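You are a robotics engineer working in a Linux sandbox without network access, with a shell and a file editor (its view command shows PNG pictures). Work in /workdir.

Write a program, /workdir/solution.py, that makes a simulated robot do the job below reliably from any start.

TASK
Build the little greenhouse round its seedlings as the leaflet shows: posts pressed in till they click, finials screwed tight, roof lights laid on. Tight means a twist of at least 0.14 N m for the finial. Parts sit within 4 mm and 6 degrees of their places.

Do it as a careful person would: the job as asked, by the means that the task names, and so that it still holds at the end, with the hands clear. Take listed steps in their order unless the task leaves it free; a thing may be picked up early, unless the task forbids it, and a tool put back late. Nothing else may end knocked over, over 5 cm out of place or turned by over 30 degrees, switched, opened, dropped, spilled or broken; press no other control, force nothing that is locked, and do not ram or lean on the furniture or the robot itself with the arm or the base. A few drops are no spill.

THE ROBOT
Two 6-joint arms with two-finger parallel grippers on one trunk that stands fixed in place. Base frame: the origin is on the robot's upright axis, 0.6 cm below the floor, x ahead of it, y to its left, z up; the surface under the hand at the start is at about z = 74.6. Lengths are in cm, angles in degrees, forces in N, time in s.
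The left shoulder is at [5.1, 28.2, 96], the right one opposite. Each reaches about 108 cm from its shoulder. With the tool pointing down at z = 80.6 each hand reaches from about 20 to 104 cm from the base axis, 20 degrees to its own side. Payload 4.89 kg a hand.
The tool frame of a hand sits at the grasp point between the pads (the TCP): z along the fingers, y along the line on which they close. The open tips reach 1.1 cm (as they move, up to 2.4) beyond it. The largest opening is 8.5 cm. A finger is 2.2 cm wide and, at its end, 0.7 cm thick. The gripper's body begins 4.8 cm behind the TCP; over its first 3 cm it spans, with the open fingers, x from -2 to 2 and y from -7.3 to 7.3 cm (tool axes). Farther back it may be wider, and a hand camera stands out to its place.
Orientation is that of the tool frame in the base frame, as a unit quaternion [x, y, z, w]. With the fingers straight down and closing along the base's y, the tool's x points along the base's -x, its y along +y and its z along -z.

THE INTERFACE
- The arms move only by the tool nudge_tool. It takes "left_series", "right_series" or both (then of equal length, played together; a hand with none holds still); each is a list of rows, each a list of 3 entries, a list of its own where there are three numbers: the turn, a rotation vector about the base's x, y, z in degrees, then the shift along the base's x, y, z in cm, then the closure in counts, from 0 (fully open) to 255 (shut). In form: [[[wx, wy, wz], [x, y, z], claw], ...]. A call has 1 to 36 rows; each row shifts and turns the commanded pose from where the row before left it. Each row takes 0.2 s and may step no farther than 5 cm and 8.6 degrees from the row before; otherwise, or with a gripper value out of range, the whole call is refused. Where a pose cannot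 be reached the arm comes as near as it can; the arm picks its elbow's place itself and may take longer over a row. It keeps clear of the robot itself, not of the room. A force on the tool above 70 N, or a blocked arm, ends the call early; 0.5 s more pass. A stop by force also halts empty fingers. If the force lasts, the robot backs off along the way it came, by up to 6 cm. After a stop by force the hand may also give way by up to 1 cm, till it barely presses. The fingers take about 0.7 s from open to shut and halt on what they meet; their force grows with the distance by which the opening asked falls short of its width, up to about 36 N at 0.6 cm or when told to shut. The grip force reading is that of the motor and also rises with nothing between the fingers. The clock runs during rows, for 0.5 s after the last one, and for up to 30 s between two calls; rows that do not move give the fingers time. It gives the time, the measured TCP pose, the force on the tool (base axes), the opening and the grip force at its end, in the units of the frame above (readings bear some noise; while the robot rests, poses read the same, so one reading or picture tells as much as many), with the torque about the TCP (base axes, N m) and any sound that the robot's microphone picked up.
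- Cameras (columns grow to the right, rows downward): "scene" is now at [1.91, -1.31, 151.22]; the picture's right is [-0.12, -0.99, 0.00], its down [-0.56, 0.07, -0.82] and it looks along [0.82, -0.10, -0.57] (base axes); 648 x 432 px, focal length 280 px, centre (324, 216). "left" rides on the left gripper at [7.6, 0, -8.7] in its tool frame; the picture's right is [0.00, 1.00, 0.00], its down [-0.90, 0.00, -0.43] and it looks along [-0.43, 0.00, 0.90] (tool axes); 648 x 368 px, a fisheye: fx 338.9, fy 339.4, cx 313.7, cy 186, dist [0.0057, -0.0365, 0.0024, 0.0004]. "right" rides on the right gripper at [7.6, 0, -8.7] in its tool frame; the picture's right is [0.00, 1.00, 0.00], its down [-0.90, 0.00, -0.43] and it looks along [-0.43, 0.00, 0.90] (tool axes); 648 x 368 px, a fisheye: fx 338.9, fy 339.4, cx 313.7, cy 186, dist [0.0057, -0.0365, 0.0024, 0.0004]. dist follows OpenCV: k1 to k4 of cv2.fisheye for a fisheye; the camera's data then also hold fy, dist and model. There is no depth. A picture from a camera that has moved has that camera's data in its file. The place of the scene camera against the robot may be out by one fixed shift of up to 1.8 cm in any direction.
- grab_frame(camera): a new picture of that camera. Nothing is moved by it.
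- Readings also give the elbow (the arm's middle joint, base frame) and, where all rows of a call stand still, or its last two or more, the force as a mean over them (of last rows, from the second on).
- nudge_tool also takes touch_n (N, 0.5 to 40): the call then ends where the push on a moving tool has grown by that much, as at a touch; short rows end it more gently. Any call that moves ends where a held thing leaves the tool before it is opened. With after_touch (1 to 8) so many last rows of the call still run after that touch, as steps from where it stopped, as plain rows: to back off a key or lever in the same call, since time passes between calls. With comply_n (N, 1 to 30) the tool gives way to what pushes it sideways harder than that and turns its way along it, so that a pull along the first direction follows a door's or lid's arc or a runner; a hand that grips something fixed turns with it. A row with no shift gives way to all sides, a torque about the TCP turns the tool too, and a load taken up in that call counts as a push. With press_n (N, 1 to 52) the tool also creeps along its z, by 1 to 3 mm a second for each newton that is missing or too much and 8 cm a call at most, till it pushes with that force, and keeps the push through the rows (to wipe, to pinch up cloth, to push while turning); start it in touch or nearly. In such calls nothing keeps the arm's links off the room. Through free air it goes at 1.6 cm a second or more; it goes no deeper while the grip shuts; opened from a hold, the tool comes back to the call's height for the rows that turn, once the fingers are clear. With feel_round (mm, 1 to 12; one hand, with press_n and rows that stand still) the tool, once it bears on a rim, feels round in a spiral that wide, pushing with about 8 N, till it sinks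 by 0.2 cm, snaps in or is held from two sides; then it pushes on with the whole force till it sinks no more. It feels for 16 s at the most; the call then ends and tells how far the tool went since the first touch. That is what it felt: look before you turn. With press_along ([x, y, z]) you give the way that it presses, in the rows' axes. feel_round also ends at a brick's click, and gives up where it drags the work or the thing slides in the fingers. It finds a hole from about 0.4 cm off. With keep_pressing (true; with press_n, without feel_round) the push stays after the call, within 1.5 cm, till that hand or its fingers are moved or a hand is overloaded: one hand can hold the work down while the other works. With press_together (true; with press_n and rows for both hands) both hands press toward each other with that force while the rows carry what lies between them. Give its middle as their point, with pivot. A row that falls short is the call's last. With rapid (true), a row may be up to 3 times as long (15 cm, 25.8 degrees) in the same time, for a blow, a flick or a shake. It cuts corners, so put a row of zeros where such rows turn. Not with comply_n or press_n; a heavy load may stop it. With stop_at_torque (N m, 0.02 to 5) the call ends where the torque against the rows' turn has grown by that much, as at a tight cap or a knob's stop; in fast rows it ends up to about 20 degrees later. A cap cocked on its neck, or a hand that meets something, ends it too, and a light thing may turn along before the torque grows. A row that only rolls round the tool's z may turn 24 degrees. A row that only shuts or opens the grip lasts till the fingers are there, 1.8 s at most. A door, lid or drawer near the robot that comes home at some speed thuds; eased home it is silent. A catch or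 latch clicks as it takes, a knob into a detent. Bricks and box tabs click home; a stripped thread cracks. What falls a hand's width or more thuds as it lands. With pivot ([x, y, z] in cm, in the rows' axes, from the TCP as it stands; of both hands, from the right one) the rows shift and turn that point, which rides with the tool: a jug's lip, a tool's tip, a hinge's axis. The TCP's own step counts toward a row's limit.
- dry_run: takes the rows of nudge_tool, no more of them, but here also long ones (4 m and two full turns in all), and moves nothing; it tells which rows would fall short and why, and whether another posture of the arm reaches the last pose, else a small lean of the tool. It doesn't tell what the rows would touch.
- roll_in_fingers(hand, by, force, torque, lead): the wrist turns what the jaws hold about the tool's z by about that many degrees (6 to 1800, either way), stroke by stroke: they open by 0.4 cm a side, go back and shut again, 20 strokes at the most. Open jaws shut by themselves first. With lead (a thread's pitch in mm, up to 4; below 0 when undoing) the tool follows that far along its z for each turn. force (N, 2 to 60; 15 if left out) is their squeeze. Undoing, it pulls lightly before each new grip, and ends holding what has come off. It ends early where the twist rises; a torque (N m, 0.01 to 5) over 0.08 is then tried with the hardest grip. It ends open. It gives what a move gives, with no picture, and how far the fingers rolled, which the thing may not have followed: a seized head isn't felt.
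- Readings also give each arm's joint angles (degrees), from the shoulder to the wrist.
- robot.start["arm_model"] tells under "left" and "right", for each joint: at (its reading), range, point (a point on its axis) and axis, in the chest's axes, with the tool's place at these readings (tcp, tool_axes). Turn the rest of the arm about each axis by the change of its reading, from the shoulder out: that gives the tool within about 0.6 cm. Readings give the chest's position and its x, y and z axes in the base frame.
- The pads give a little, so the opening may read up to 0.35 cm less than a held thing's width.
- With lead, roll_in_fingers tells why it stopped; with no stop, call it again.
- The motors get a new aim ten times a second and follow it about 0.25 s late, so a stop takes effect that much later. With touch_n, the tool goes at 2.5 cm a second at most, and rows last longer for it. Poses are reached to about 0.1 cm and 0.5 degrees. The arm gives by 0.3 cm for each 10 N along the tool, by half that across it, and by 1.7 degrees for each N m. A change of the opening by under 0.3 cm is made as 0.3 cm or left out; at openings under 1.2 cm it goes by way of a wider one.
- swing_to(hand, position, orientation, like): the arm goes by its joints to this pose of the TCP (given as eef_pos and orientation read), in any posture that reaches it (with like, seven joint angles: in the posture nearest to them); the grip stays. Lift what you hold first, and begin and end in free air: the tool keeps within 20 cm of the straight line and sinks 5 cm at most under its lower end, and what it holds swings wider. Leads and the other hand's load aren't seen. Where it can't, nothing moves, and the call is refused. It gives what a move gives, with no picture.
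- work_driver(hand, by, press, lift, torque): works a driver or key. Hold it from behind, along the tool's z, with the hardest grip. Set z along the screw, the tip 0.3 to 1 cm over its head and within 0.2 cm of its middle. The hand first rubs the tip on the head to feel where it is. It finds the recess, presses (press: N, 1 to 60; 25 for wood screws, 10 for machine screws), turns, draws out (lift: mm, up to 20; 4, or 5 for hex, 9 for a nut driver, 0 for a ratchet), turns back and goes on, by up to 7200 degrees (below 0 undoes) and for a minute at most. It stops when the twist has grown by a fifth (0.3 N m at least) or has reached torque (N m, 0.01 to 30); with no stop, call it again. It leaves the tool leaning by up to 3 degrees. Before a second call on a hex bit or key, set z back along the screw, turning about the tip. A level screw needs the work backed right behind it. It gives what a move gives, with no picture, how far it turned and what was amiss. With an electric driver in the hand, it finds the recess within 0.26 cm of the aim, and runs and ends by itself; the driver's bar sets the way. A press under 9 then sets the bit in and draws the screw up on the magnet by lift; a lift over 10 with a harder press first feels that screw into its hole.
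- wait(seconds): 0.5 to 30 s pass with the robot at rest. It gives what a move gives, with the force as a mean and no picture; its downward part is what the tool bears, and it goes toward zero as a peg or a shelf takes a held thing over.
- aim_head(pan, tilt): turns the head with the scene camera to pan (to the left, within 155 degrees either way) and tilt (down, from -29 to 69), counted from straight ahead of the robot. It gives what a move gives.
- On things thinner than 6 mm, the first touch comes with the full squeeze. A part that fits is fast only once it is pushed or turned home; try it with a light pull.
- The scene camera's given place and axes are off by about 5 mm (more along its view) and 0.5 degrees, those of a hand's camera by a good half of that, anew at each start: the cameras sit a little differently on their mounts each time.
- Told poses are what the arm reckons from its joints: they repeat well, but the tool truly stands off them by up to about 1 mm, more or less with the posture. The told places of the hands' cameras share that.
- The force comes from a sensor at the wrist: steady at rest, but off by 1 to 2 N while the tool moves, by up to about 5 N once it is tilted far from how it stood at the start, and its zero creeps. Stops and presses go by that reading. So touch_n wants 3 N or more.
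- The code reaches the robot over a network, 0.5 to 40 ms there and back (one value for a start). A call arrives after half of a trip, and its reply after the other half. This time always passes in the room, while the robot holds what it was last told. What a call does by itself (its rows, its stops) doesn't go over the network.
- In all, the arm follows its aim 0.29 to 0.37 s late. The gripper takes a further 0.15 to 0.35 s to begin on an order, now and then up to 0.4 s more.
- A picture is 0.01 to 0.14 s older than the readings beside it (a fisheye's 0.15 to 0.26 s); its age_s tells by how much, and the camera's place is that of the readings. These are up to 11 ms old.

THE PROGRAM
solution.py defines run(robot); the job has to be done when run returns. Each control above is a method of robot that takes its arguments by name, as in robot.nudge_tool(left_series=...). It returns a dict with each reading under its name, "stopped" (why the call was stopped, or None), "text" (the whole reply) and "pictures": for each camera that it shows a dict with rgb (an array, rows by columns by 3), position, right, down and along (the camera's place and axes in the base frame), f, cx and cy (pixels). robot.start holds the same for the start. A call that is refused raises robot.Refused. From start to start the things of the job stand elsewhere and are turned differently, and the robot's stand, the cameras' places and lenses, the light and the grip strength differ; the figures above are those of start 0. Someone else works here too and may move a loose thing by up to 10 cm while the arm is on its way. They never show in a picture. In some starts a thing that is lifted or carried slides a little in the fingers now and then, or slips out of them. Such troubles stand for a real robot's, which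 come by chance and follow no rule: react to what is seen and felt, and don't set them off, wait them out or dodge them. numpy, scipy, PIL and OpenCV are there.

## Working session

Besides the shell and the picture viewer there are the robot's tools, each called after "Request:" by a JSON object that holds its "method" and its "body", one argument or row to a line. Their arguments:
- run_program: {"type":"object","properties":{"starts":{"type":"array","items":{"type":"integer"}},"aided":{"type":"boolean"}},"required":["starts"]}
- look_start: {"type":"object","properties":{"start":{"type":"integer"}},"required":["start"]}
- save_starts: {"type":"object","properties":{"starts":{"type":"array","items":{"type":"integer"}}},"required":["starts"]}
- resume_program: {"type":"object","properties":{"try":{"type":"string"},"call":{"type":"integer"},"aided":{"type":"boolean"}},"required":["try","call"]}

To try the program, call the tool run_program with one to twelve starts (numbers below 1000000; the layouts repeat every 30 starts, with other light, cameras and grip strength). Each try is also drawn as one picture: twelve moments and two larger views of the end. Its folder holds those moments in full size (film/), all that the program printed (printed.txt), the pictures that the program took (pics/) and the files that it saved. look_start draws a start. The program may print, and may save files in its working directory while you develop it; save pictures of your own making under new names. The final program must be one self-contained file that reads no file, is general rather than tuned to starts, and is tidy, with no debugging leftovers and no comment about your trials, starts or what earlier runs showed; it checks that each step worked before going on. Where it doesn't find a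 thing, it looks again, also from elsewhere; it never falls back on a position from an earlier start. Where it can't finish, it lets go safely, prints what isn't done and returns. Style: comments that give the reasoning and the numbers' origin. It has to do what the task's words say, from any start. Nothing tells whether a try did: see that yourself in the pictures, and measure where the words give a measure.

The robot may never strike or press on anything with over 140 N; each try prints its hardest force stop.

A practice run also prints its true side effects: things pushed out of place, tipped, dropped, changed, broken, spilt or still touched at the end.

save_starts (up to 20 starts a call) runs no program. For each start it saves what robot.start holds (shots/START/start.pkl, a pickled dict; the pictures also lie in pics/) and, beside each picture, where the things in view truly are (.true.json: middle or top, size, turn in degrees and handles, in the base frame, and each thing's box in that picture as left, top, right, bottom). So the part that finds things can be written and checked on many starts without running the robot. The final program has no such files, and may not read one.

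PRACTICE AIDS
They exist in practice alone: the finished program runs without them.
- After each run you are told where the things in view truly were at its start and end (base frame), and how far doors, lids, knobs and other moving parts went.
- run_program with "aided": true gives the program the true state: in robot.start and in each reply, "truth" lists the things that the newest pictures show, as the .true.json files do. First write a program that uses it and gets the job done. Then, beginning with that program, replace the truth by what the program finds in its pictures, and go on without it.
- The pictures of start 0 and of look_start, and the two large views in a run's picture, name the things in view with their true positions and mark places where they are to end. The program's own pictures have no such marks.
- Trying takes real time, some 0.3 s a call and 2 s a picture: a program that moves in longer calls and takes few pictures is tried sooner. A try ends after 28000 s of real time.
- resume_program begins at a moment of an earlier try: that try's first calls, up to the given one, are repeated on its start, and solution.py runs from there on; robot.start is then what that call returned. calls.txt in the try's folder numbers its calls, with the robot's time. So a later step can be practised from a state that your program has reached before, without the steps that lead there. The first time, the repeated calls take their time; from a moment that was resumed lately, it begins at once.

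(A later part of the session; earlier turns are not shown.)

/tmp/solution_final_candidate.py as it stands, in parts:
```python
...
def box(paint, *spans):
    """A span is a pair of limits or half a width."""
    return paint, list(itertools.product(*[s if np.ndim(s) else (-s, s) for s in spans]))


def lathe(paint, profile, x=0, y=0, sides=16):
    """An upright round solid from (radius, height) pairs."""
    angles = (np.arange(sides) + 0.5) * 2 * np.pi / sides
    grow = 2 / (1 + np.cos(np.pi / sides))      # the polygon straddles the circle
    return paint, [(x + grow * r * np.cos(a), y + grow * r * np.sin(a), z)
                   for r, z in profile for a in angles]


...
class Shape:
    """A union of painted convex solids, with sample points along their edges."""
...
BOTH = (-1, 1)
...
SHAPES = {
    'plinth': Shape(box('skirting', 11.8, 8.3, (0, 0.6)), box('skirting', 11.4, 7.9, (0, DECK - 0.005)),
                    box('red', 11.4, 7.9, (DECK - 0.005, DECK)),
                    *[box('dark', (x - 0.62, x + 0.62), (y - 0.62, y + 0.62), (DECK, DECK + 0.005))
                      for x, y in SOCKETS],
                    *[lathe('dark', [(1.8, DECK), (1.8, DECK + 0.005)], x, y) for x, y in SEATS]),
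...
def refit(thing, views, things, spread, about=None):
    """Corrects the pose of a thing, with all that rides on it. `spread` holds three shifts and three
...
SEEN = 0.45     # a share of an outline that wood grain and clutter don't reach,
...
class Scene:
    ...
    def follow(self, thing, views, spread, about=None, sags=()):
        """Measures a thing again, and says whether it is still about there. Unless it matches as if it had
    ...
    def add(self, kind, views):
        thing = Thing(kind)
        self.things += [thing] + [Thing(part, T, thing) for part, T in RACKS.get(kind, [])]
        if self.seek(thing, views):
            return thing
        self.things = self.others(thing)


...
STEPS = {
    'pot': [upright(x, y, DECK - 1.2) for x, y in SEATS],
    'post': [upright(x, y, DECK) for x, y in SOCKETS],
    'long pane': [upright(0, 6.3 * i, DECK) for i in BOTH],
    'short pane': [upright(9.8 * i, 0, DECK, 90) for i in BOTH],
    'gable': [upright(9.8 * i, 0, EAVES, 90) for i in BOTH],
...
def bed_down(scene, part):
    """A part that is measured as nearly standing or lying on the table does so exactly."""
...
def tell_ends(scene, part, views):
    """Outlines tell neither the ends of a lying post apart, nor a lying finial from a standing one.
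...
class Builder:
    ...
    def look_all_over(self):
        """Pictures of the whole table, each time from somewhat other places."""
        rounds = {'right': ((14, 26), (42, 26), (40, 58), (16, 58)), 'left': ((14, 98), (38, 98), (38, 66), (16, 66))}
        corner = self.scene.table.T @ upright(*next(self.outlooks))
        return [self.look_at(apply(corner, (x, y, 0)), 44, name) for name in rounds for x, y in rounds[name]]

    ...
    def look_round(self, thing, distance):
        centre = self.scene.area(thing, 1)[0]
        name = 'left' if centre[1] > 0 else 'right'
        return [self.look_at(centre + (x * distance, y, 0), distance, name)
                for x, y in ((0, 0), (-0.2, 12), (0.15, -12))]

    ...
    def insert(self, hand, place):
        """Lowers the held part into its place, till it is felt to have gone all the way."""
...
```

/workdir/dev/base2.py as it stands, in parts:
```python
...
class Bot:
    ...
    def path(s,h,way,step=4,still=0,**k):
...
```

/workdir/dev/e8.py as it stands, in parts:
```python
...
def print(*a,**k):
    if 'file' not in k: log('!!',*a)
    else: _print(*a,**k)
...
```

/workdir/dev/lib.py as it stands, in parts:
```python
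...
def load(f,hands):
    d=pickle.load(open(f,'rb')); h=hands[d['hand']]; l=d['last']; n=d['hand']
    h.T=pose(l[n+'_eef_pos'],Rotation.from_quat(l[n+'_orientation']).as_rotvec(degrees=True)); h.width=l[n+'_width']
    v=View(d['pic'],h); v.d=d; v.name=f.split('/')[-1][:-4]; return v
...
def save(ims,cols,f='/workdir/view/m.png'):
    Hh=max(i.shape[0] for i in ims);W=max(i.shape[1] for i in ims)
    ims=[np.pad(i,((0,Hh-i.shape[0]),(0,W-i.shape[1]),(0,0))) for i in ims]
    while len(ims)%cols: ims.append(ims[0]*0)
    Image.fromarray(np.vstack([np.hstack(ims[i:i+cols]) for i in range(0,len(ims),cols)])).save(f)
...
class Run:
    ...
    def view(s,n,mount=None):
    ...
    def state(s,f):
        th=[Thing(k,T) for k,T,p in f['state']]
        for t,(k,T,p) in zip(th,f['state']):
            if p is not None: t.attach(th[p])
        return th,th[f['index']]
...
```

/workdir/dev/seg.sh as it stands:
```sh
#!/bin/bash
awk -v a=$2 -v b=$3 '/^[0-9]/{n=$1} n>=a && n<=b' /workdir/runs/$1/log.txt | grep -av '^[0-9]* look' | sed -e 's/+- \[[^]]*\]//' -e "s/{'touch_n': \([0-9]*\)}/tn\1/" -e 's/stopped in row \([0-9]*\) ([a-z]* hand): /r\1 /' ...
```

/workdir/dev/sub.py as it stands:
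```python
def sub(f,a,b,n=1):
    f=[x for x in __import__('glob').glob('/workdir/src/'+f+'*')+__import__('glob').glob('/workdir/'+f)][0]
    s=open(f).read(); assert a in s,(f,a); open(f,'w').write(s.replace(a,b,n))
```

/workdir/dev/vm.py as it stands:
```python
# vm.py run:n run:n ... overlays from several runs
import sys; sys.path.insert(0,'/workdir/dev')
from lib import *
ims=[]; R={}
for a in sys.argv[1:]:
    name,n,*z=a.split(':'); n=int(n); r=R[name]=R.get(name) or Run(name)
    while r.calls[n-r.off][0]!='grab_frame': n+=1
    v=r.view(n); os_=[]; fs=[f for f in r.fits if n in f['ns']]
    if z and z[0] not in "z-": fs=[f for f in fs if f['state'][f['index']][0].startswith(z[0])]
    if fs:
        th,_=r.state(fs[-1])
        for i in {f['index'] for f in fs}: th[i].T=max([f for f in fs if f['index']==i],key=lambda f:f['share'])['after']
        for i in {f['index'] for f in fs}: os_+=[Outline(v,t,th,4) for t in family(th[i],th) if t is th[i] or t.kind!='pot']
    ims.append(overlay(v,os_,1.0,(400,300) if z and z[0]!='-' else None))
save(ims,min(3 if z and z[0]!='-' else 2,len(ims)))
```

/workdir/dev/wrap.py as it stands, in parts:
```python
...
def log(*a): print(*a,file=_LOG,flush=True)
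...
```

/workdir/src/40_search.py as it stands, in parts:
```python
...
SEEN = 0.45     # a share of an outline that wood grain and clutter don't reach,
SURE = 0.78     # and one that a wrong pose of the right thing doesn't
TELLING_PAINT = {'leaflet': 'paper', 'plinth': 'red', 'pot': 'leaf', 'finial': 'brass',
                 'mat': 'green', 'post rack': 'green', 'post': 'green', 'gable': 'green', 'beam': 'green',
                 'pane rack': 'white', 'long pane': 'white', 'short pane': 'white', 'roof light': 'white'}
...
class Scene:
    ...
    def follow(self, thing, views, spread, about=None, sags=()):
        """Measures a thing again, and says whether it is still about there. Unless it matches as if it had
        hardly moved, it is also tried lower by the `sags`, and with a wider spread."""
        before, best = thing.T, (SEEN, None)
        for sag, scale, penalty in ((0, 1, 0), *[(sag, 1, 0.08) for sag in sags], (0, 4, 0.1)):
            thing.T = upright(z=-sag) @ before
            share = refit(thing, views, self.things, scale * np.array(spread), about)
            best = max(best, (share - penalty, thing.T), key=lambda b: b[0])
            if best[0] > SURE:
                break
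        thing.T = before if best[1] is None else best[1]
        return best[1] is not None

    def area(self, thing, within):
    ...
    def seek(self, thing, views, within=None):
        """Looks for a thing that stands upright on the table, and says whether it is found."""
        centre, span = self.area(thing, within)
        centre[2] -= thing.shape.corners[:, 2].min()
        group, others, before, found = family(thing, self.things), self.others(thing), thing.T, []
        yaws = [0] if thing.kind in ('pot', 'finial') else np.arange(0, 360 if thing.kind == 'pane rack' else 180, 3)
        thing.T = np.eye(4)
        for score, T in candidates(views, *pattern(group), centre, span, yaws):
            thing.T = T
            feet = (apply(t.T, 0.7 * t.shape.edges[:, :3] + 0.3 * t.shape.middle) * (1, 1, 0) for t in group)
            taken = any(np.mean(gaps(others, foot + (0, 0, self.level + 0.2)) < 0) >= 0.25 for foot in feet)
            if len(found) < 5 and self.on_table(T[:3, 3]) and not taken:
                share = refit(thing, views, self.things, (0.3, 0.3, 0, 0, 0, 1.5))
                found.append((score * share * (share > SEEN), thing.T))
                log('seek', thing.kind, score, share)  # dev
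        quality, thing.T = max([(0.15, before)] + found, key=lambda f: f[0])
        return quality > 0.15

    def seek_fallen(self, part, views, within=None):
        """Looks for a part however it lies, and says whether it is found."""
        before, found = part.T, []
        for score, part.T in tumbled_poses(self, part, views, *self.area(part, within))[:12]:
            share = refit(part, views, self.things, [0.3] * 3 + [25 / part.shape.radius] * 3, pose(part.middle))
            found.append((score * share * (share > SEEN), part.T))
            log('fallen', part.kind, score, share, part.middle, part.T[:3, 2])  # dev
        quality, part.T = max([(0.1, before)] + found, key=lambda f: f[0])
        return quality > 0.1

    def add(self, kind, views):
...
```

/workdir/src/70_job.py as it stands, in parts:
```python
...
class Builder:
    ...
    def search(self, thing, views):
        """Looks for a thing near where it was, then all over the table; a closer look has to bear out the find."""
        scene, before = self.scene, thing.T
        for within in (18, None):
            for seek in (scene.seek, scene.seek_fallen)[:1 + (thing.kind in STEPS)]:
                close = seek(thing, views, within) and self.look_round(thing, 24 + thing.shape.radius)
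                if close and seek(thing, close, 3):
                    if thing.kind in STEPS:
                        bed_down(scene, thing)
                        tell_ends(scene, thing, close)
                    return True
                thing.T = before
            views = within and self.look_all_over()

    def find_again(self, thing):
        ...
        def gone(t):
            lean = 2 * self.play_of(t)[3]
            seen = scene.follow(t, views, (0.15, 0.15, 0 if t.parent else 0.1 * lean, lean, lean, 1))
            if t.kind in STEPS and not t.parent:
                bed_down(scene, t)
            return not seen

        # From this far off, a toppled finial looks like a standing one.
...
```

```bash
cd /workdir; python dev/sum.py 040; grep -an '^!!' runs/040_start52/log.txt | head -3
```

```text
20 40:a pot is not seen | 215:pot is not where it was | 2131T | 2161T | 643:roof light has slid in fingers | 661:roof light has slid in fingers | 679:roof light has slid in fingers | 698:roof light has slid in fingers | 717:roof light has slid in fingers | 735:roof light has slid in fingers | 764:BUILT
21 83:plinth does not slide | 123:relook pot | 2146T | 2152T | 571:BUILT
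25 317:long pane has slipped out | 2135T | 2125T | 589:BUILT
50 127:plinth does not slide | 535:feel_round beam 1.84 | 547:feel_round beam 1.88 | 560:feel_round beam 1.88 | 2157T | 2180T | 651:roof light has slid in fingers | 681:relook roof light | 681:BUILT
52 77:relook pot | 435:gable has slipped out | 452:gable is not where it was | 460:gable is not where it was | 468:gable is not where it was | 476:gable is not where it was | 484:gable is not where it was | 492:gable is not where it was | 500:gable is not where it was; giving up | 500:Not finished, since gable is not where it was. Still to be fitted: 1 x gable, 1 x beam, 2 x finial, 2 x roof l
53 153:relook pot | 444:feel_round gable 0.51 | 2137T | 2162T | 589:BUILT
55 2160T | 2135T | 566:roof light has slid in fingers | 595:BUILT
58 117:relook pot | 157:post is not where it was | 325:relook long pane | 2178T | 2168T | 559:BUILT
pot        gauge 0.00..0.00..0.00 final -0.06..-0.00..0.08 []
post       gauge -0.46..-0.09..0.14 final 0.09..0.13..0.17 [('-0.46', '58', 201)]
long pane  gauge -0.14..-0.02..0.15 final -0.08..-0.01..0.28 []
short pane gauge -0.08..0.00..0.05 final -0.04..0.01..0.37 []
gable      gauge -0.00..0.09..0.38 final -0.01..0.01..0.11 [('0.38', '25', 462)]
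beam       gauge -0.14..-0.01..0.15 final 0.08..0.10..0.17 []
finial     gauge -0.52..-0.19..-0.11 final 0.67..0.69..0.72 [('-0.34', '25', 511), ('-0.34', '25', 535), ('-0.52', '50', 578), ('-0.51', '53', 498), ('-0.33', '55', 496)]
roof light gauge 0.00..0.00..0.00 final -0.40..-0.01..0.02 []
844:!! the gable has slipped out; trying again
883:!! the gable is not where it was; trying again
902:!! the gable is not where it was; trying again
```

```bash
cd /workdir && dev/seg.sh 040_start20 640 644 120 | head -20; dev/seg.sh 040_start52 430 461 150; python dev/vm.py 040_start20:642:- 040_start55:565:- 040_start52:446:- 040_start52:448:- 040_start52:450:- 040_start52:452:-
```

```text
640 r 5 [0. 0. 4.5] 255 p [109.88 -43.47 81.52] F [1.4 0.2 1.2] w 1.48
>> insert [0. 4.08 14.74]|180
641 r 29 [-44.34 33.41 14.17] 255 p [65.52 -9.97 95.76] F [0.1 0.5 0.3] w 1.48
 fit 642 roof light held [-0.05 0.01 0.05 0. 0.25 -0. ] 0.43
 fit 642 roof light held [0.01 -0.01 0.31 -0.05 0.19 -0.02] 0.41
 fit 642 roof light held [0.17 0.04 0.25 0.05 0.56 -0.02] 0.33
 fit 642 roof light held [0.05 -0.02 0.07 0.07 -0.39 -0.08] 0.31
 fit 642 roof light held [0.15 -0.01 0.25 0.11 -0.39 -0.12] 0.28
 fit 642 roof light held [-0.08 0.02 0.07 -0.06 0.29 -0.01] 0.45
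 fit 642 plinth [0.03 0.15 0. 0. 0. -0.34] 0.53
 fit 642 plinth [0.03 0.16 0. 0. 0. -0.34] 0.53
 fit 643 roof light held [-0.04 0.01 0.03 -0. 0.29 -0.01] 0.43
 fit 643 roof light held [0.01 -0.03 0.31 -0.05 0.25 -0.01] 0.42
 fit 643 roof light held [0.16 0.04 0.26 0.05 0.68 -0.05] 0.36
 fit 643 roof light held [0.05 -0.02 0.06 0.08 -0.39 -0.09] 0.29
 fit 643 roof light held [0.14 -0.01 0.25 0.11 -0.34 -0.12] 0.27
 fit 643 roof light held [-0.06 0.02 0.04 -0.09 0.31 -0.05] 0.46
 fit 643 plinth [0. 0.01 0. 0. 0. 0.05] 0.53
 fit 643 plinth [0. 0.01 0. 0. 0. 0.05] 0.53
!! the roof light has slid in the fingers; trying again
 fit 430 gable [0.01 0.02 0. 0. 0. 0.1 ] 0.91
431 l 2 [0.01 0.05 0.07] 159 p [67.42 26.2 81.86] F [-0.1 -0.2 0.2] w 3.23
432 l 12 [0.01 -0.06 -4.58] 159 tn4 p [67.41 26.08 77.27] F [0.0 0.1 -0.1] w 3.23
433 l 1 [0. 0. 0.] 255 p [67.4 26.08 77.28] F [0.1 -0.1 0.7] w 1.8
434 l 5 [0. 0. 4.5] 255 p [67.41 26.08 81.77] F [-0.3 0.1 -0.9] w 1.8
>> insert [9.8 0. 12.4]|90
435 l 15 [2.87 -21.98 11.71] 255 p [70.24 4.02 93.52] F [-0.1 0.3 -0.4] w 0.0 r15 the held thing left the tool; the commanded pose is now the measured
!! the gable has slipped out; trying again
436 wait r 0 {'seconds': 0.5} p [37.99 -32.02 105.98] F [0.0 0.5 0.2] w 2.79
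>> let_go 
437 l 1 [0. 0. 0.] 225 p [70.25 4.04 93.49] F [-0.2 0.0 -0.3] w 0.99
438 l 4 [0. 0. 4.5] 225 p [70.2 4.04 98.01] F [-0.2 -0.4 -0.5] w 0.99
>> find_again gable[71.82 4.11 53.44]
439 l 6 [-1.24 0.07 9.51] 0 p [69.0 4.12 107.56] F [-0.4 -0.6 -0.9] w 8.47
441 l 8 [-8.84 11.99 -0.04] 0 p [60.13 16.08 107.48] F [-0.4 -0.3 -0.3] w 8.47
443 l 11 [12.47 -23.97 -0.34] 0 p [72.69 -7.9 107.19] F [-0.5 0.2 -0.4] w 8.47
 fit 440 plinth [0. -0.04 0. 0. 0. -0.19] 0.74
 fit 440 plinth [0. -0.04 0. 0. 0. -0.19] 0.74
 fit 440 gable [0. 0. 0. 0. 0. 0.] 0.00
 fit 440 gable [0. 0. 0. 0. 0. 0.] 0.00
 fit 440 gable [-0.1 -0.35 0. 0. 0. -1.52] 0.48
seek gable 0.48101354 0.4829673413584685
 fit 440 gable [0.13 -0.2 0. 0. 0. -3.67] 0.21
seek gable 0.3507535 0.21118542611696853
 fit 440 gable [-0.21 0.04 0. 0. 0. 1.04] 0.10
seek gable 0.14850347 0.10184680080390461
 fit 440 gable [0.24 0.2 0. 0. 0. 0.68] 0.11
seek gable 0.13929558 0.11315305888633542
445 l 9 [-1.26 15.25 -10.09] 0 p [71.38 7.32 97.09] F [0.1 -0.4 -0.4] w 8.47
447 l 7 [-6.6 12.03 0.01] 0 p [64.76 19.42 97.03] F [0.0 -0.1 -0.1] w 8.47
449 l 11 [11.66 -24.07 0.07] 0 p [76.47 -4.72 97.18] F [-0.5 0.1 -0.3] w 8.47
 fit 446 gable [0.1 -0.26 0. 0. 0. -1.3 ] 0.45
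seek gable 0.4597603 0.4508296396648816
>> install gable [9.8 0. 12.4]|90
>> set_aside gable[71.81 7.49 73.44] [72.25 -5.67 73.44]|92 
>> grasp gable[71.81 7.49 73.44] left tilt -50 cost 9.9
451 l 16 [-4.62 13.94 -8.28] 195 p [71.77 9.24 88.88] F [0.3 -2.6 0.2] w 1.97
 fit 452 gable [-0.28 -0.11 0. 0. 0. -0.03] 0.22
 fit 452 gable [-0.29 -0.19 0. 0. 0. 0.54] 0.25
!! the gable is not where it was; trying again
>> find_again gable[71.81 7.49 73.44]
453 l 15 [-2.82 -1.75 18.64] 0 p [69.0 7.38 107.42] F [0.0 0.3 -0.3] w 8.53
455 l 8 [-8.85 12.11 0.1 ] 0 p [60.16 19.53 107.56] F [0.1 0.0 -0.2] w 8.53
457 l 11 [12.43 -24.04 -0.42] 0 p [72.56 -4.53 107.14] F [-0.8 0.5 -0.1] w 8.53
 fit 454 plinth [-0.03 0.05 0. 0. 0. -0.07] 0.74
 fit 454 plinth [-0.03 0.05 0. 0. 0. -0.07] 0.74
 fit 454 gable [-0.12 -0.07 0. 0. 0. -0.35] 0.47
 fit 454 gable [-0.13 -0.07 0. 0. 0. -0.36] 0.48
>> install gable [9.8 0. 12.4]|90
>> set_aside gable[71.69 7.42 73.44] [72.22 -5.61 73.44]|92 
>> grasp gable[71.69 7.42 73.44] left tilt -50 cost 10.9
459 l 16 [-0.82 13.67 -18.24] 195 p [71.8 9.18 88.95] F [-0.1 -2.4 0.3] w 2.01
 fit 460 gable [-0.15 -0. 0. 0. 0. 0.22] 0.26
 fit 460 gable [-0.16 -0.01 0. 0. 0. 0.31] 0.26
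!! the gable is not where it was; trying again
>> find_again gable[71.69 7.42 73.44]
461 l 15 [-2.97 -1.76 18.57] 0 p [68.75 7.36 107.55] F [-0.3 0.1 -0.4] w 8.53
```

View /workdir/view/m.png

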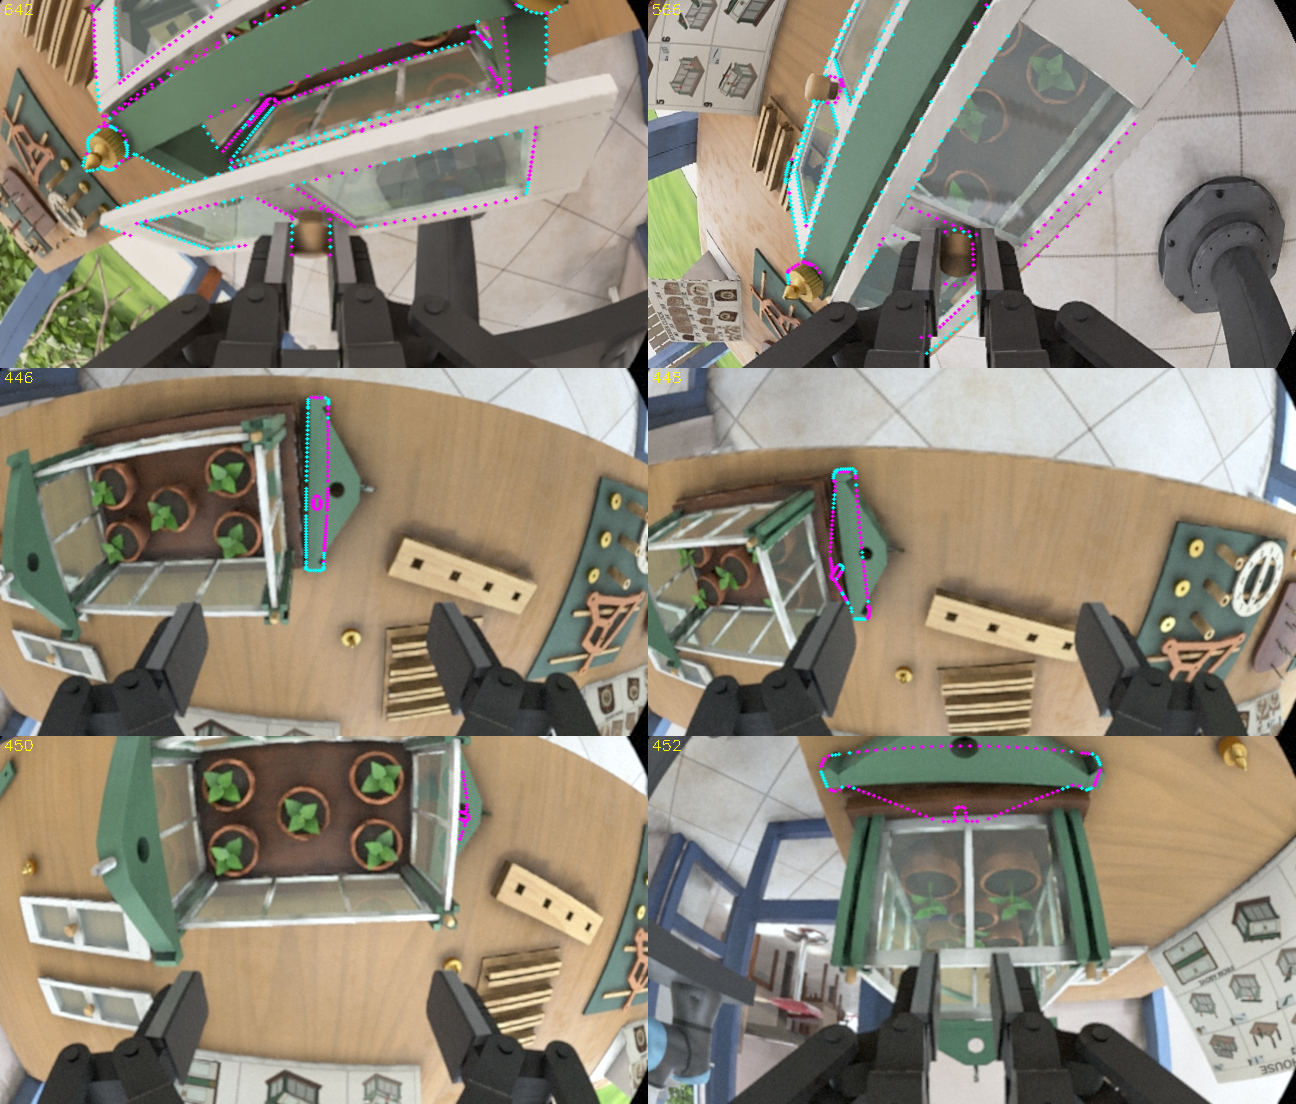

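```bash
cd /workdir && grep -n "fits" -A12 dev/wrap.py | head -50; cat > dev/t51.py <<'EOF'
import sys; sys.path.insert(0,'/workdir/dev')
from lib import *
import multiprocessing as mp
def cases(name):
    r=Run(name); out=[]; seen=set()
    for f in r.fits:
        k,T,p=f['state'][f['index']]
        if k=='roof light' and len(f['ns'])==1 and f['ns'][0] not in seen:
            seen.add(f['ns'][0]); v=r.view(f['ns'][0],f['mount']); out.append((name,f['ns'][0],v.hand.width,v,f))
    return out
if __name__=='__main__':
    names=[d.split('/')[-1] for p in ('037','038','040') for d in sorted(glob.glob(f'/workdir/runs/{p}_*'))]
    with mp.Pool(4) as P: C=sum(P.map(cases,names),[])
    pickle.dump(C,open('/tmp/roof.pkl','wb')); print(len(C),C[0][4].keys())
EOF
nproc; python dev/t51.py; python - <<'EOF'
from PIL import Image
import numpy as np
a=Image.open('/workdir/runs/039_start20/pics/684_right.png').crop((250,60,400,180)).resize((750,600),Image.BICUBIC)
b=Image.open('/workdir/runs/039_start20/pics/751_right.png').crop((240,160,390,280)).resize((750,600),Image.BICUBIC)
Image.fromarray(np.hstack([np.array(a.convert('RGB')),np.array(b.convert('RGB'))])).save('/workdir/view/m.png')
EOF
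```

```text
29:_refit=refit; _FITS=open('fits.pkl','wb')
30-def refit(thing,views,things,spread,about=None):
31-    state=[(t.kind,t.T,things.index(t.parent) if t.parent in things else None) for t in things]
32-    b=thing.T; A=pose(b[:3,3]) if about is None else about
33-    f=_refit(thing,views,things,spread,about); D=inv(A)@thing.T@inv(b)@A; change=np.array([*D[:3,3],*turn_of(D)])
34-    if len(views)<=3:
35-        v=views[0]; log('   fit',v.name,thing.kind,'held' if isinstance(thing.parent,Hand) else '',change,'share %.2f'%f)
36-        _pk.dump(dict(n=int(v.name),ns=[int(w.name) for w in views],share=f,change=change,state=state,index=things.index(thing),spread=spread,about=about,mount=v.hand.mount,hand=v.hand.name,T=v.fingers.T,width=v.hand.width,after=thing.T),_FITS); _FITS.flush()
37-    return f
38-def _trace(cls,name):
39-    fn=getattr(cls,name)
40-    def w(self,*a,**k):
41-        log('>>',name,*[x if isinstance(x,str) else x.kind+str(x.T[:3,3]) if isinstance(x,Thing) else '%s|%.0f'%(x[:3,3],yaw_of(x)) if np.shape(x)==(4,4) else '%s tilt %.0f cost %.1f'%(x.arm,x.grasp.tilt,x.cost) if isinstance(x,Carry) and x.cost<np.inf else '' for x in a])
2
351 dict_keys(['n', 'ns', 'share', 'change', 'state', 'index', 'spread', 'about', 'mount', 'hand', 'T', 'width', 'after'])
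```

View /workdir/view/m.png

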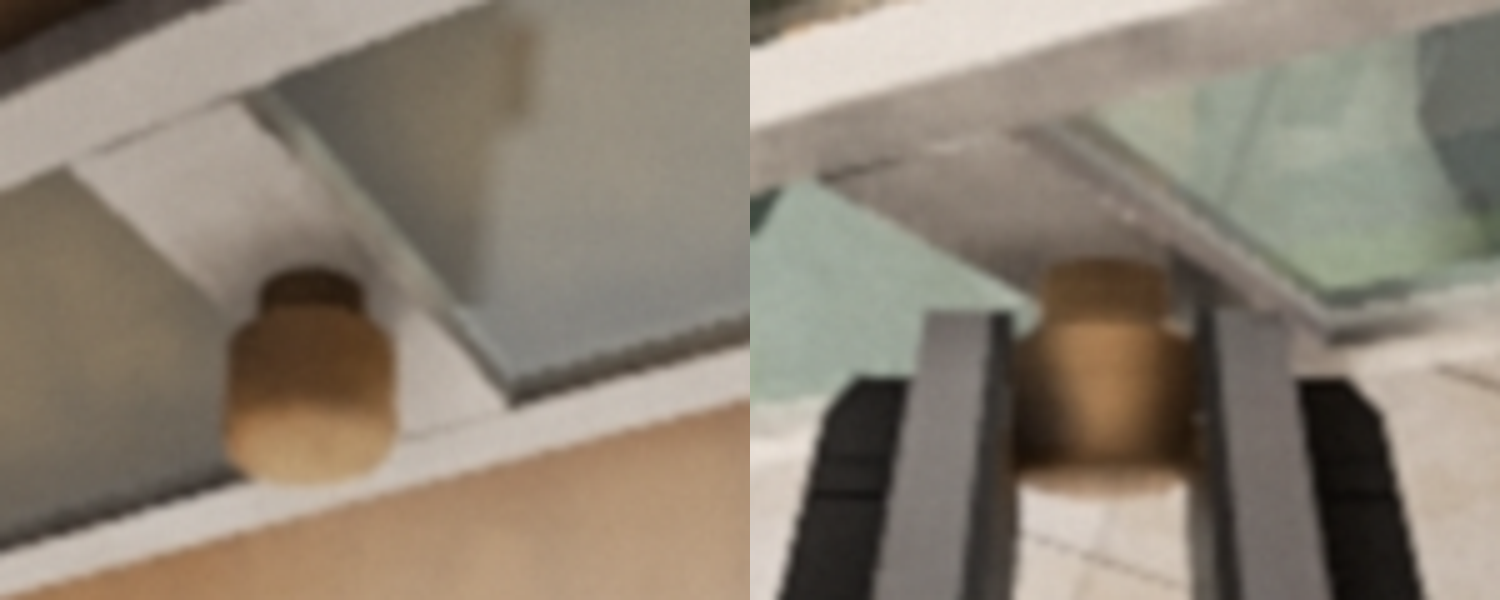

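```bash
cd /workdir && cat > dev/t52.py <<'EOF'
import sys; sys.path.insert(0,'/workdir/dev')
from lib import *
import multiprocessing as mp
C=pickle.load(open('/tmp/roof.pkl','rb'))
def shape(d=None,neck=None,gx=(0.82,8.12),gy=2.6,r=0.72,top=2.8):
    knob=[lathe('wood',[(r,1.2),(r,top)],sides=12)] if not neck else [lathe('wood',[(neck[0],1.2),(neck[0],neck[1])],sides=12),lathe('wood',[(r,neck[1]),(r,top)],sides=12)]
    if neck=='none': knob=[lathe('other',[(r,1.2),(r,top)],sides=12)] if 0 else knob
    if d is None: body=[box('white',10.7,3.5,(0.6,1.2)),*[box('glass',(gx[0]*i,gx[1]*i),gy,(1.2,1.205)) for i in BOTH]]
    else: body=[*[box('white',10.7,(gy*i,3.5*i),(0.6,1.2)) for i in BOTH],*[box('white',x,gy,(0.6,1.2)) for x in ((-10.7,-gx[1]),gx[0],(gx[1],10.7))],*[box('glass',(gx[0]*i,gx[1]*i),gy,(0.6,1.2-d)) for i in BOTH]]
    return Shape(*body,box('white',8.5,2,(0,0.6)),*knob)
def ev(kw):
    SHAPES['roof light']=shape(**kw); out=[]
    for name,n,w,v,f in C[::2]:
        th,t=Run.state(None,f); s=refit(t,[v],th,f['spread'],f['about']); out.append((w<2,s))
    A=np.array(out); q=lambda x:np.percentile(x,[0,2,5,10,25,50,90]).round(2)
    return kw,q(A[A[:,0]==1,1]),q(A[A[:,0]==0,1])
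if __name__=='__main__':
    with mp.Pool(2) as P:
        for r in P.imap(ev,eval(sys.argv[1])): print(*r,flush=True)
EOF
time python dev/t52.py "[{},dict(neck=(0.45,1.8)),dict(d=0.1,neck=(0.45,1.8)),dict(d=0.2,neck=(0.45,1.8)),dict(neck=(0.45,1.8),gx=(0.8,8.1)),dict(neck=(0.45,1.8),gx=(0.8,8.1),r=0.75)]"
```

```text
{} [0.22 0.39 0.4  0.43 0.57 0.65 0.78] [0.66 0.71 0.76 0.78 0.82 0.87 0.94]
{'neck': (0.45, 1.8)} [0.26 0.44 0.45 0.47 0.58 0.68 0.82] [0.72 0.74 0.77 0.8  0.84 0.89 0.96]
{'d': 0.1, 'neck': (0.45, 1.8)} [0.21 0.51 0.52 0.53 0.62 0.7  0.81] [0.73 0.75 0.79 0.81 0.84 0.87 0.94]
{'d': 0.2, 'neck': (0.45, 1.8)} [0.21 0.43 0.46 0.51 0.57 0.63 0.68] [0.64 0.7  0.71 0.75 0.78 0.83 0.92]
{'neck': (0.45, 1.8), 'gx': (0.8, 8.1)} [0.26 0.45 0.46 0.47 0.6  0.7  0.82] [0.74 0.75 0.76 0.81 0.85 0.9  0.97]
{'neck': (0.45, 1.8), 'gx': (0.8, 8.1), 'r': 0.75} [0.21 0.41 0.47 0.49 0.61 0.71 0.82] [0.73 0.74 0.76 0.79 0.84 0.89 0.97]
real	0m21.933s
user	0m41.096s
sys	0m1.204s
```

```bash
cd /workdir && python dev/t52.py "[dict(d=d,neck=n,gx=(0.8,8.1),r=0.75,top=t,gy=gy) for d,n,t,gy in [(0.05,(0.45,1.8),2.8,2.6),(0.08,(0.45,1.8),2.8,2.6),(0.1,(0.45,1.8),2.8,2.6),(0.13,(0.45,1.8),2.8,2.6),(0.08,(0.5,1.8),2.8,2.6),(0.08,(0.5,1.7),2.8,2.6),(0.08,(0.45,1.7),2.8,2.6),(0.08,(0.45,1.9),2.8,2.6),(0.08,(0.45,1.8),2.7,2.6),(0.08,(0.45,1.8),2.9,2.6),(0.08,(0.45,1.8),2.8,2.55),(0.08,(0.45,1.8),2.8,2.65)]]"
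```

```text
{'d': 0.05, 'neck': (0.45, 1.8), 'gx': (0.8, 8.1), 'r': 0.75, 'top': 2.8, 'gy': 2.6} [0.2  0.5  0.54 0.55 0.64 0.72 0.84] [0.73 0.77 0.78 0.81 0.85 0.88 0.95]
{'d': 0.08, 'neck': (0.45, 1.8), 'gx': (0.8, 8.1), 'r': 0.75, 'top': 2.8, 'gy': 2.6} [0.17 0.53 0.54 0.56 0.62 0.72 0.82] [0.73 0.77 0.78 0.81 0.84 0.87 0.94]
{'d': 0.1, 'neck': (0.45, 1.8), 'gx': (0.8, 8.1), 'r': 0.75, 'top': 2.8, 'gy': 2.6} [0.17 0.52 0.53 0.54 0.6  0.7  0.82] [0.73 0.77 0.78 0.79 0.84 0.87 0.94]
{'d': 0.13, 'neck': (0.45, 1.8), 'gx': (0.8, 8.1), 'r': 0.75, 'top': 2.8, 'gy': 2.6} [0.16 0.49 0.52 0.54 0.62 0.68 0.78] [0.73 0.75 0.77 0.79 0.83 0.86 0.94]
{'d': 0.08, 'neck': (0.5, 1.8), 'gx': (0.8, 8.1), 'r': 0.75, 'top': 2.8, 'gy': 2.6} [0.17 0.53 0.55 0.56 0.61 0.71 0.82] [0.74 0.77 0.78 0.79 0.84 0.88 0.94]
{'d': 0.08, 'neck': (0.5, 1.7), 'gx': (0.8, 8.1), 'r': 0.75, 'top': 2.8, 'gy': 2.6} [0.16 0.52 0.54 0.55 0.61 0.71 0.81] [0.72 0.76 0.78 0.79 0.83 0.87 0.94]
{'d': 0.08, 'neck': (0.45, 1.7), 'gx': (0.8, 8.1), 'r': 0.75, 'top': 2.8, 'gy': 2.6} [0.16 0.51 0.53 0.55 0.59 0.72 0.82] [0.72 0.76 0.78 0.79 0.83 0.87 0.94]
{'d': 0.08, 'neck': (0.45, 1.9), 'gx': (0.8, 8.1), 'r': 0.75, 'top': 2.8, 'gy': 2.6} [0.17 0.48 0.49 0.55 0.62 0.7  0.82] [0.73 0.78 0.78 0.81 0.84 0.87 0.94]
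{'d': 0.08, 'neck': (0.45, 1.8), 'gx': (0.8, 8.1), 'r': 0.75, 'top': 2.7, 'gy': 2.6} [0.17 0.51 0.54 0.57 0.62 0.71 0.83] [0.74 0.78 0.79 0.81 0.84 0.88 0.95]
{'d': 0.08, 'neck': (0.45, 1.8), 'gx': (0.8, 8.1), 'r': 0.75, 'top': 2.9, 'gy': 2.6} [0.16 0.54 0.54 0.56 0.63 0.71 0.82] [0.73 0.77 0.78 0.8  0.83 0.87 0.94]
{'d': 0.08, 'neck': (0.45, 1.8), 'gx': (0.8, 8.1), 'r': 0.75, 'top': 2.8, 'gy': 2.55} [0.16 0.46 0.49 0.53 0.6  0.7  0.8 ] [0.66 0.71 0.74 0.77 0.8  0.84 0.92]
{'d': 0.08, 'neck': (0.45, 1.8), 'gx': (0.8, 8.1), 'r': 0.75, 'top': 2.8, 'gy': 2.65} [0.2  0.49 0.53 0.57 0.65 0.72 0.84] [0.69 0.74 0.77 0.8  0.84 0.87 0.94]
```

```bash
cd /workdir && python - <<'EOF'
import sys; sys.path.insert(0,'dev')
from sub import sub
sub('20','''    'roof light': Shape(box('white', 10.7, 3.5, (0.6, 1.2)), box('white', 8.5, 2, (0, 0.6)),
                        *[box('glass', (0.82 * i, 8.12 * i), 2.6, (1.2, 1.205)) for i in BOTH],
                        lathe('wood', [(0.72, 1.2), (0.72, 2.8)], sides=12)),
''','''    'roof light': Shape(*[box('white', 10.7, (2.6 * i, 3.5 * i), (0.6, 1.2)) for i in BOTH],
                        *[box('white', x, 2.6, (0.6, 1.2)) for x in ((-10.7, -8.1), 0.8, (8.1, 10.7))],
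                        *[box('glass', (0.8 * i, 8.1 * i), 2.6, (0.6, 1.13)) for i in BOTH],
                        box('white', 8.5, 2, (0, 0.6)), lathe('wood', [(0.47, 1.2), (0.47, 1.8)], sides=12),
                        lathe('wood', [(0.74, 1.8), (0.74, 2.8)], sides=12)),
''')
EOF
grep -ah "^seek\|^fallen" runs/03[178]_*/log.txt runs/040_*/log.txt | wc -l
python - <<'EOF'
# shares of the close look in searches, and of the follow of the lost thing
import glob,re
for f in sorted(glob.glob('/workdir/runs/0[234]*_start*/log.txt')):
    name=f.split('/')[-2]
    if name[:3]<'027': continue
    L=open(f,errors='ignore').read().split('\n'); 
    for i,l in enumerate(L):
        if l.startswith('>> find_again') and 'plinth' not in l and 'rack' not in l:
            kind=re.match(r'>> find_again ([a-z ]+)',l)[1]; out=[]; j=i+1; looks=0
            while j<len(L) and not L[j].startswith(('>>','!!')):
                x=L[j]; j+=1
                if re.match(r'\d+ look',x): looks+=1
                m=re.match(r'(seek|fallen) '+kind+r' (\S+) (\S+)',x)
                if m: out.append((looks,m[1][0],float(m[3])))
                m=re.match(r'\s*fit \d+ '+kind+r' .*share (\S+)',x)
                if m and not L[j].startswith(('seek','fallen')): out.append((looks,'t',float(m[1])))
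            d={}
            for a,b,c in out: d[a,b]=max(d.get((a,b),0),c)
            print(name[:3],name[9:],kind,' '.join(f'{a}{b}:{c:.2f}' for (a,b),c in d.items()),end=' | ')
EOF
```

```text
2885Traceback (most recent call last):
  File "<stdin>", line 16, in <module>
ValueError: could not convert string to float: '0.62/0.49'
```

```bash
cd /workdir && cat > dev/t53.py <<'EOF'
# shares of the close look in searches, and of the follow of the lost thing
import glob,re,sys,collections
R=collections.defaultdict(list)
for f in sorted(glob.glob('/workdir/runs/0[2345]*_start*/log.txt')):
    name=f.split('/')[-2]
    if name[:3]<sys.argv[1]: continue
    L=open(f,errors='ignore').read().split('\n'); 
    for i,l in enumerate(L):
        if l.startswith('>> find_again') and 'plinth' not in l and 'rack' not in l:
            kind=re.match(r'>> find_again ([a-z ]+)',l)[1]; out=[]; j=i+1; looks=0
            while j<len(L) and not L[j].startswith(('>>','!!')):
                x=L[j]; j+=1
                if re.match(r'\d+ look',x): looks+=1
                m=re.match(r'(seek|fallen) '+kind+r' (\S+) ([0-9.]+)',x)
                if m: out.append((looks,m[1][0],float(m[3])))
                m=re.match(r'\s*fit \d+ '+kind+r' .*share ([0-9.]+)',x)
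                if m and not L[j].startswith(('seek','fallen')): out=[o for o in out if o[1]!='t']+[(looks,'t',float(m[1]))]
            d={}
            for a,b,c in out: d[a,b]=max(d.get((a,b),0),c)
            R[kind].append(name[9:]+' '+' '.join(f'{a}{b}{int(c*100)}' for (a,b),c in d.items()))
for k,v in R.items(): print(k.upper(),' | '.join(v))
EOF
python dev/t53.py 026
```

```text
SHORT PANE 210 3t33 3s26 3f91 6f93 | 227 3t28 11s13 11f99 14f88 | 227 3t96 | 227 3t96 | 227 3t96 | 227 3t96 | 227 3t97 | 227 3t96 | 242 3t86 | 283 3t22 3s21 3f96 6f84 | 332 3t93 | 361 3t86
POST 217 3t61 | 217 3t60 | 217 3t27 3s28 3f78 6f52 | 217 3t76 | 217 3t4 3s20 3f42 11s14 11f36 | 217 3t5 3s21 3f57 11s16 11f56 | 217 3t3 3s20 3f48 11s13 11f30 | 217 3t6 3s20 3f56 11s14 11f41 | 217 3t2 3s20 3f76 11s14 11f71 | 217 3t3 3s24 3f43 11s13 11f50 | 217 3t3 3s18 3f89 11s14 11f26 | 217 3t1 3s24 3f65 11s13 11f87 | 244 3t79 | 252 3t2 3s63 11s77 11f88 14f89 | 252 3t87 | 309 3t67 | 316 3t72 | 316 3t0 3s31 3f95 6f86 | 316 3t80 | 316 3t0 3s22 3f89 6f94 | 58 3t20 3s72 6s56
POT 224 3t1 3s89 6s81 | 226 3t87 | 249 3t79 | 252 3t0 3s73 6s71 | 253 3t0 3s65 6s61 | 245 3t0 3s95 6s89 | 274 3t0 3s53 6s63 | 283 3t0 3s70 6s75 | 283 3t7 3s75 6s70 | 309 3t0 3f80 6f84 | 314 3t0 3f93 6f75 | 314 3t0 3f84 6f74 | 311 3t85 | 335 3t0 3s78 6s70 | 399 3t0 3f75 6f78 | 399 3t83 | 399 3t0 3s69 6s63 | 600006 3t0 3s76 6s68 | 366 3t0 3s78 6s70 | 20 3t9 3s63 6s61
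BEAM 228 3t0 3s89 6s81 | 319 3t0 3s85 6s79 | 332 3t27 3s63 6s72 | 341 3t45 3s78 6s72 | 342 3t91
LONG PANE 217 3t73 | 252 3t13 3s22 3f96 6f82 | 252 3t100 | 252 3t99 | 252 3t100 | 252 3t100 | 252 3t99 | 252 3t100 | 311 3t40 11s32 11f3 19s18 19f34 | 311 3t40 11s32 11f2 19s44 19f31 | 311 3t41 11s33 11f3 19s12 19f40 | 311 3t39 11s34 11f4 19s18 19f32 | 311 3t40 11s33 11f4 19s31 19f30 | 311 3t41 11s28 11f3 19s12 19f39 | 311 3t38 11s57 11f2 19s18 19f33 | 25 3t74
ROOF LIGHT 244 3t94 | 342 3t38 3s88 6s78
FINIAL 259 3s86 6s56 6t53 | 259 3s78 6s61 6t53 | 259 3t94 3s93 6s69 | 285 3t0 3s89 6s79 | 307 3s91 6s78 6t69 | 307 3t94 3s95 6s82 | 307 3s84 6s74 6t42 | 307 3s83 6s76 6t59 | 307 3t94 3s94 6s76 | 332 3t95 3s94 6s78 | 439 3t0 3s92 6s78
GABLE 306 3t82 | 307 3t83 | 335 3t88 | 344 3t89 | 344 3t82 | 52 3t0 3s48 6s45 | 52 3t48 | 52 3t50 | 52 3t51 | 52 3t46 | 52 3t51 | 52 3t48 | 52 3t51
```

```bash
cd /workdir && python - <<'EOF'
import sys; sys.path.insert(0,'dev')
from sub import sub
sub('40','''        """Measures a thing again, and says whether it is still about there. Unless it matches as if it had
        hardly moved, it is also tried lower by the `sags`, and with a wider spread."""''','''        """Measures a thing again, and returns the share of its outline that matches: 0 if it is not about there.
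        Unless it matches as if it had hardly moved, it is also tried lower by the `sags`, and with a wider spread."""''')
sub('40','''        return best[1] is not None
''','''        return 0 if best[1] is None else best[0]
''')
sub('40','''        """Looks for a thing that stands upright on the table, and says whether it is found."""''','''        """Looks for a thing that stands upright on the table; returns its share, or 0."""''')
sub('40','''                found.append((score * share * (share > SEEN), thing.T))''','''                found.append((score * share * (share > SEEN), share, thing.T))''')
sub('40','''        quality, thing.T = max([(0.15, before)] + found, key=lambda f: f[0])
        return quality > 0.15
''','''        _, share, thing.T = max([(0.15, 0, before)] + found, key=lambda f: f[0])
        return share
''')
sub('40','''        """Looks for a part however it lies, and says whether it is found."""''','''        """Looks for a part however it lies; returns its share, or 0."""''')
sub('40','''            found.append((score * share * (share > SEEN), part.T))''','''            found.append((score * share * (share > SEEN), share, part.T))''')
sub('40','''        quality, part.T = max([(0.1, before)] + found, key=lambda f: f[0])
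        return quality > 0.1
''','''        _, share, part.T = max([(0.1, 0, before)] + found, key=lambda f: f[0])
        return share
''')
sub('70','''        scene, before = self.scene, thing.T
        for within in (18, None):
            for seek in (scene.seek, scene.seek_fallen)[:1 + (thing.kind in STEPS)]:
                close = seek(thing, views, within) and self.look_round(thing, 24 + thing.shape.radius)
                if close and seek(thing, close, 3):
                    if thing.kind in STEPS:
                        bed_down(scene, thing)
                        tell_ends(scene, thing, close)
                    return True
                thing.T = before
            views = within and self.look_all_over()
''','''        scene, before, best = self.scene, thing.T, (0,)
        for within in (18, None):
            for seek in (scene.seek, scene.seek_fallen)[:1 + (thing.kind in STEPS)]:
                if best[0] <= DOUBTFUL.get(thing.kind, 0) and seek(thing, views, within):
                    close = self.look_round(thing, 24 + thing.shape.radius)
                    best = max(best, (seek(thing, close, 3), thing.T, close), key=lambda b: b[0])
                thing.T = before
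            if best[0]:
                _, thing.T, close = best
                if thing.kind in STEPS:
                    bed_down(scene, thing)
                    tell_ends(scene, thing, close)
                return True
            views = within and self.look_all_over()
''')
sub('70','''            seen = scene.follow(t, views, (0.15, 0.15, 0 if t.parent else 0.1 * lean, lean, lean, 1))
            if t.kind in STEPS and not t.parent:
                bed_down(scene, t)
            return not seen
''','''            share = scene.follow(t, views, (0.15, 0.15, 0 if t.parent else 0.1 * lean, lean, lean, 1))
            if t.kind in STEPS and not t.parent:
                bed_down(scene, t)
            return share <= DOUBTFUL.get(t.kind, 0) * (not lean)
''')
sub('40','''SURE = 0.78     # and one that a wrong pose of the right thing doesn't
''','''SURE = 0.78     # and one that a wrong pose of the right thing doesn't
DOUBTFUL = {'gable': 0.65, 'beam': 0.65}    # on their side, these match about half of their standing outline
''')
EOF
grep -n "follow(" src/*.py | cut -c1-150; dev/seg.sh 040_start20 18 41 110 | grep -a "seek pot\|!!"; dev/seg.sh 040_start21 70 100 150 | grep -av "fit"; dev/seg.sh 040_start50 115 128 150 | grep -av "fit"
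```

```text
src/40_search.py:158:    def follow(self, thing, views, spread, about=None, sags=()):
src/60_plan.py:323:            scene.follow(part, views, (0.15, 0.15, 0, 0, 0, 8), pose(knurl))
src/70_job.py:104:        if not self.scene.follow(thing, views, self.play_of(thing)):
src/70_job.py:139:            share = scene.follow(t, views, (0.15, 0.15, 0 if t.parent else 0.1 * lean, lean, lean, 1))
src/70_job.py:152:            if scene.follow(thing, [self.hands[self.busy].look()], self.play_of(thing)):
src/70_job.py:351:        seen = self.scene.follow(part, [view], play, pads, sags)
src/70_job.py:352:        if not self.scene.follow(self.house, [view], self.play_of(self.house)):
src/70_job.py:468:            self.scene.follow(self.house, views, self.play_of(self.house))
src/70_job.py:469:            seen = self.scene.follow(part, views, (0.05, 0.05, 0.15, 0.5, 1, 0.3), part.T)
seek pot 0.51029664 0.8286788438425068
seek pot 0.49346092 0.8163137639916621
seek pot 0.49247792 0.8131490624320119
seek pot 0.45891127 0.804815660587412
seek pot 0.49346092 0.8163137639916621
seek pot 0.49247792 0.8131490624320119
seek pot 0.45891127 0.804815660587412
seek pot 0.49247792 0.8131490624320119
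seek pot 0.45891127 0.804815660587412
seek pot 0.45891127 0.804815660587412
!! a pot is not seen; trying again
71 l 2 [0. 0.02 -0.02] 105 p [78.78 -6.99 82.49] F [-0.2 -0.2 0.3] w 5.04
72 l 12 [-0.01 0.02 -4.53] 105 tn4 p [78.78 -6.99 77.88] F [-0.1 0.3 0.3] w 5.04
73 l 1 [0. 0. 0.] 255 p [78.77 -6.99 77.89] F [-1.0 0.0 -0.2] w 3.6
74 l 14 [-4.88 -4.33 0. ] 255 tn15 p [73.92 -11.31 77.88] F [1.1 -0.5 0.3] w 3.92
>> let_go 
75 l 1 [0. 0. 0.] 107 p [73.94 -11.31 77.88] F [0.4 -0.2 0.4] w 4.97
76 l 4 [0. 0. 4.5] 107 p [73.86 -11.3 82.41] F [-0.2 -0.3 0.0] w 4.97
>> find_again plinth[76.6 -1.66 74.15]
77 l 21 [-35.86 43.3 23.59] 107 p [38.05 32.02 105.98] F [0.4 0.2 0.0] w 4.97
78 r 17 [35.83 30.26 2.2 ] 0 p [73.81 -1.7 108.27] F [0.5 0.3 -0.5] w 8.47
80 r 8 [-8.87 12.04 -0.04] 0 p [64.88 10.37 108.23] F [0.3 -0.3 -0.1] w 8.47
82 r 12 [15.46 -24.03 -0. ] 0 p [80.38 -13.73 108.18] F [0.0 -0.1 -0.2] w 8.47
!! the plinth does not slide; trying again
>> slide plinth[77.66 -2.04 74.15] plinth[77.66 -2.04 74.15] [77.66 -2.04 74.15]|86
## checkpoint 83 w
>> install pot [0. 0. 1.2]|0
>> grasp pot[76.98 -51.37 74.15] right tilt 0 cost 0.1
84 r 16 [-3.4 -37.64 -21.61] 86 p [77.03 -51.37 86.61] F [0.6 0.5 -0.7] w 5.67
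86 r 3 [-0.03 0.24 -3.54] 86 p [76.99 -51.18 83.04] F [-0.2 -0.1 -0.1] w 5.67
88 r 2 [0.03 0.05 0.03] 86 p [76.99 -51.18 83.04] F [-0.2 -0.3 0.0] w 5.67
89 r 12 [0.03 0.05 -4.47] 86 tn4 p [77.04 -51.09 78.7] F [0.0 0.2 -0.8] w 5.67
90 r 1 [0. 0. 0.] 255 p [77.05 -51.09 78.72] F [0.3 0.1 0.1] w 4.27
91 r 5 [0. 0. 4.5] 255 p [77.06 -51.1 83.16] F [0.5 0.1 -1.4] w 4.27
>> insert [0. 0. 1.2]|120
92 r 20 [0.62 49.07 0.96] 255 p [77.66 -2.05 84.13] F [-0.1 0.0 -1.3] w 4.27
94 r 3 [0.07 0.04 -2.4 ] 255 p [77.73 -2.07 81.77] F [0.7 0.0 -0.9] w 4.27
96 r 1 [-0.03 0.08 -0.22] 255 p [77.67 -1.98 81.52] F [0.8 0.1 -0.6] w 4.27
97 r 7 [0.03 -0.01 -0.97] 255 tn4 p [77.66 -1.95 80.53] F [0.5 0.0 -1.0] w 4.27
98 r 8 [0.04 -0.04 -1.08] 255 tn4 p [77.77 -1.93 79.93] F [0.5 -0.3 -0.7] w 4.27 r8 TOUCH
height -0.018365037326574907
height -0.018365037326574907
>> let_go plinth[77.67 -1.98 74.15]
99 r 1 [0. 0. 0.] 97 p [77.76 -1.93 79.93] F [0.4 -0.3 -1.0] w 5.32
100 r 4 [0. 0. 4.5] 97 p [77.73 -1.92 84.38] F [0.2 0.2 -0.9] w 5.32
116 r 2 [0.02 -0.01 0.09] 105 p [88.0 -23.39 82.61] F [-0.7 -0.1 0.4] w 5.04
117 r 12 [0.04 -0.04 -4.55] 105 tn4 p [88.06 -23.43 78.1] F [-0.2 -0.2 0.5] w 5.04
118 r 1 [0. 0. 0.] 255 p [88.06 -23.4 78.11] F [-0.7 3.0 2.2] w 3.6
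119 r 36 [-17.24 3.52 0. ] 255 tn15 p [73.64 -20.43 78.0] F [-2.9 0.6 -0.2] w 3.6 r32 TOUCH
>> let_go 
120 r 1 [0. 0. 0.] 117 p [73.76 -20.45 78.12] F [-0.7 0.2 -0.1] w 4.55
121 r 4 [0. 0. 4.5] 117 p [73.77 -20.46 82.52] F [-0.6 -0.3 0.1] w 4.55
>> find_again plinth[76.81 -11. 74.25]
122 r 11 [0.18 9.46 25.81] 0 p [73.93 -11.07 108.45] F [-0.6 0.0 0.2] w 8.51
124 r 8 [-8.78 12.07 -0.12] 0 p [65.11 1.05 108.29] F [-0.8 0.3 0.3] w 8.51
126 r 12 [15.44 -24.05 0.04] 0 p [80.66 -22.97 108.3] F [-0.3 -0.3 -0.1] w 8.51
!! the plinth does not slide; trying again
>> slide plinth[77.55 -11.02 74.25] plinth[77.55 -11.02 74.25] [71.55 -11.02 74.25]|87
>> grasp plinth[77.55 -11.02 74.25] right tilt 0 cost 0.1
128 r 10 [-0.75 2.24 -22.24] 105 p [79.8 -20.77 86.06] F [0.1 0.0 0.4] w 5.04
```

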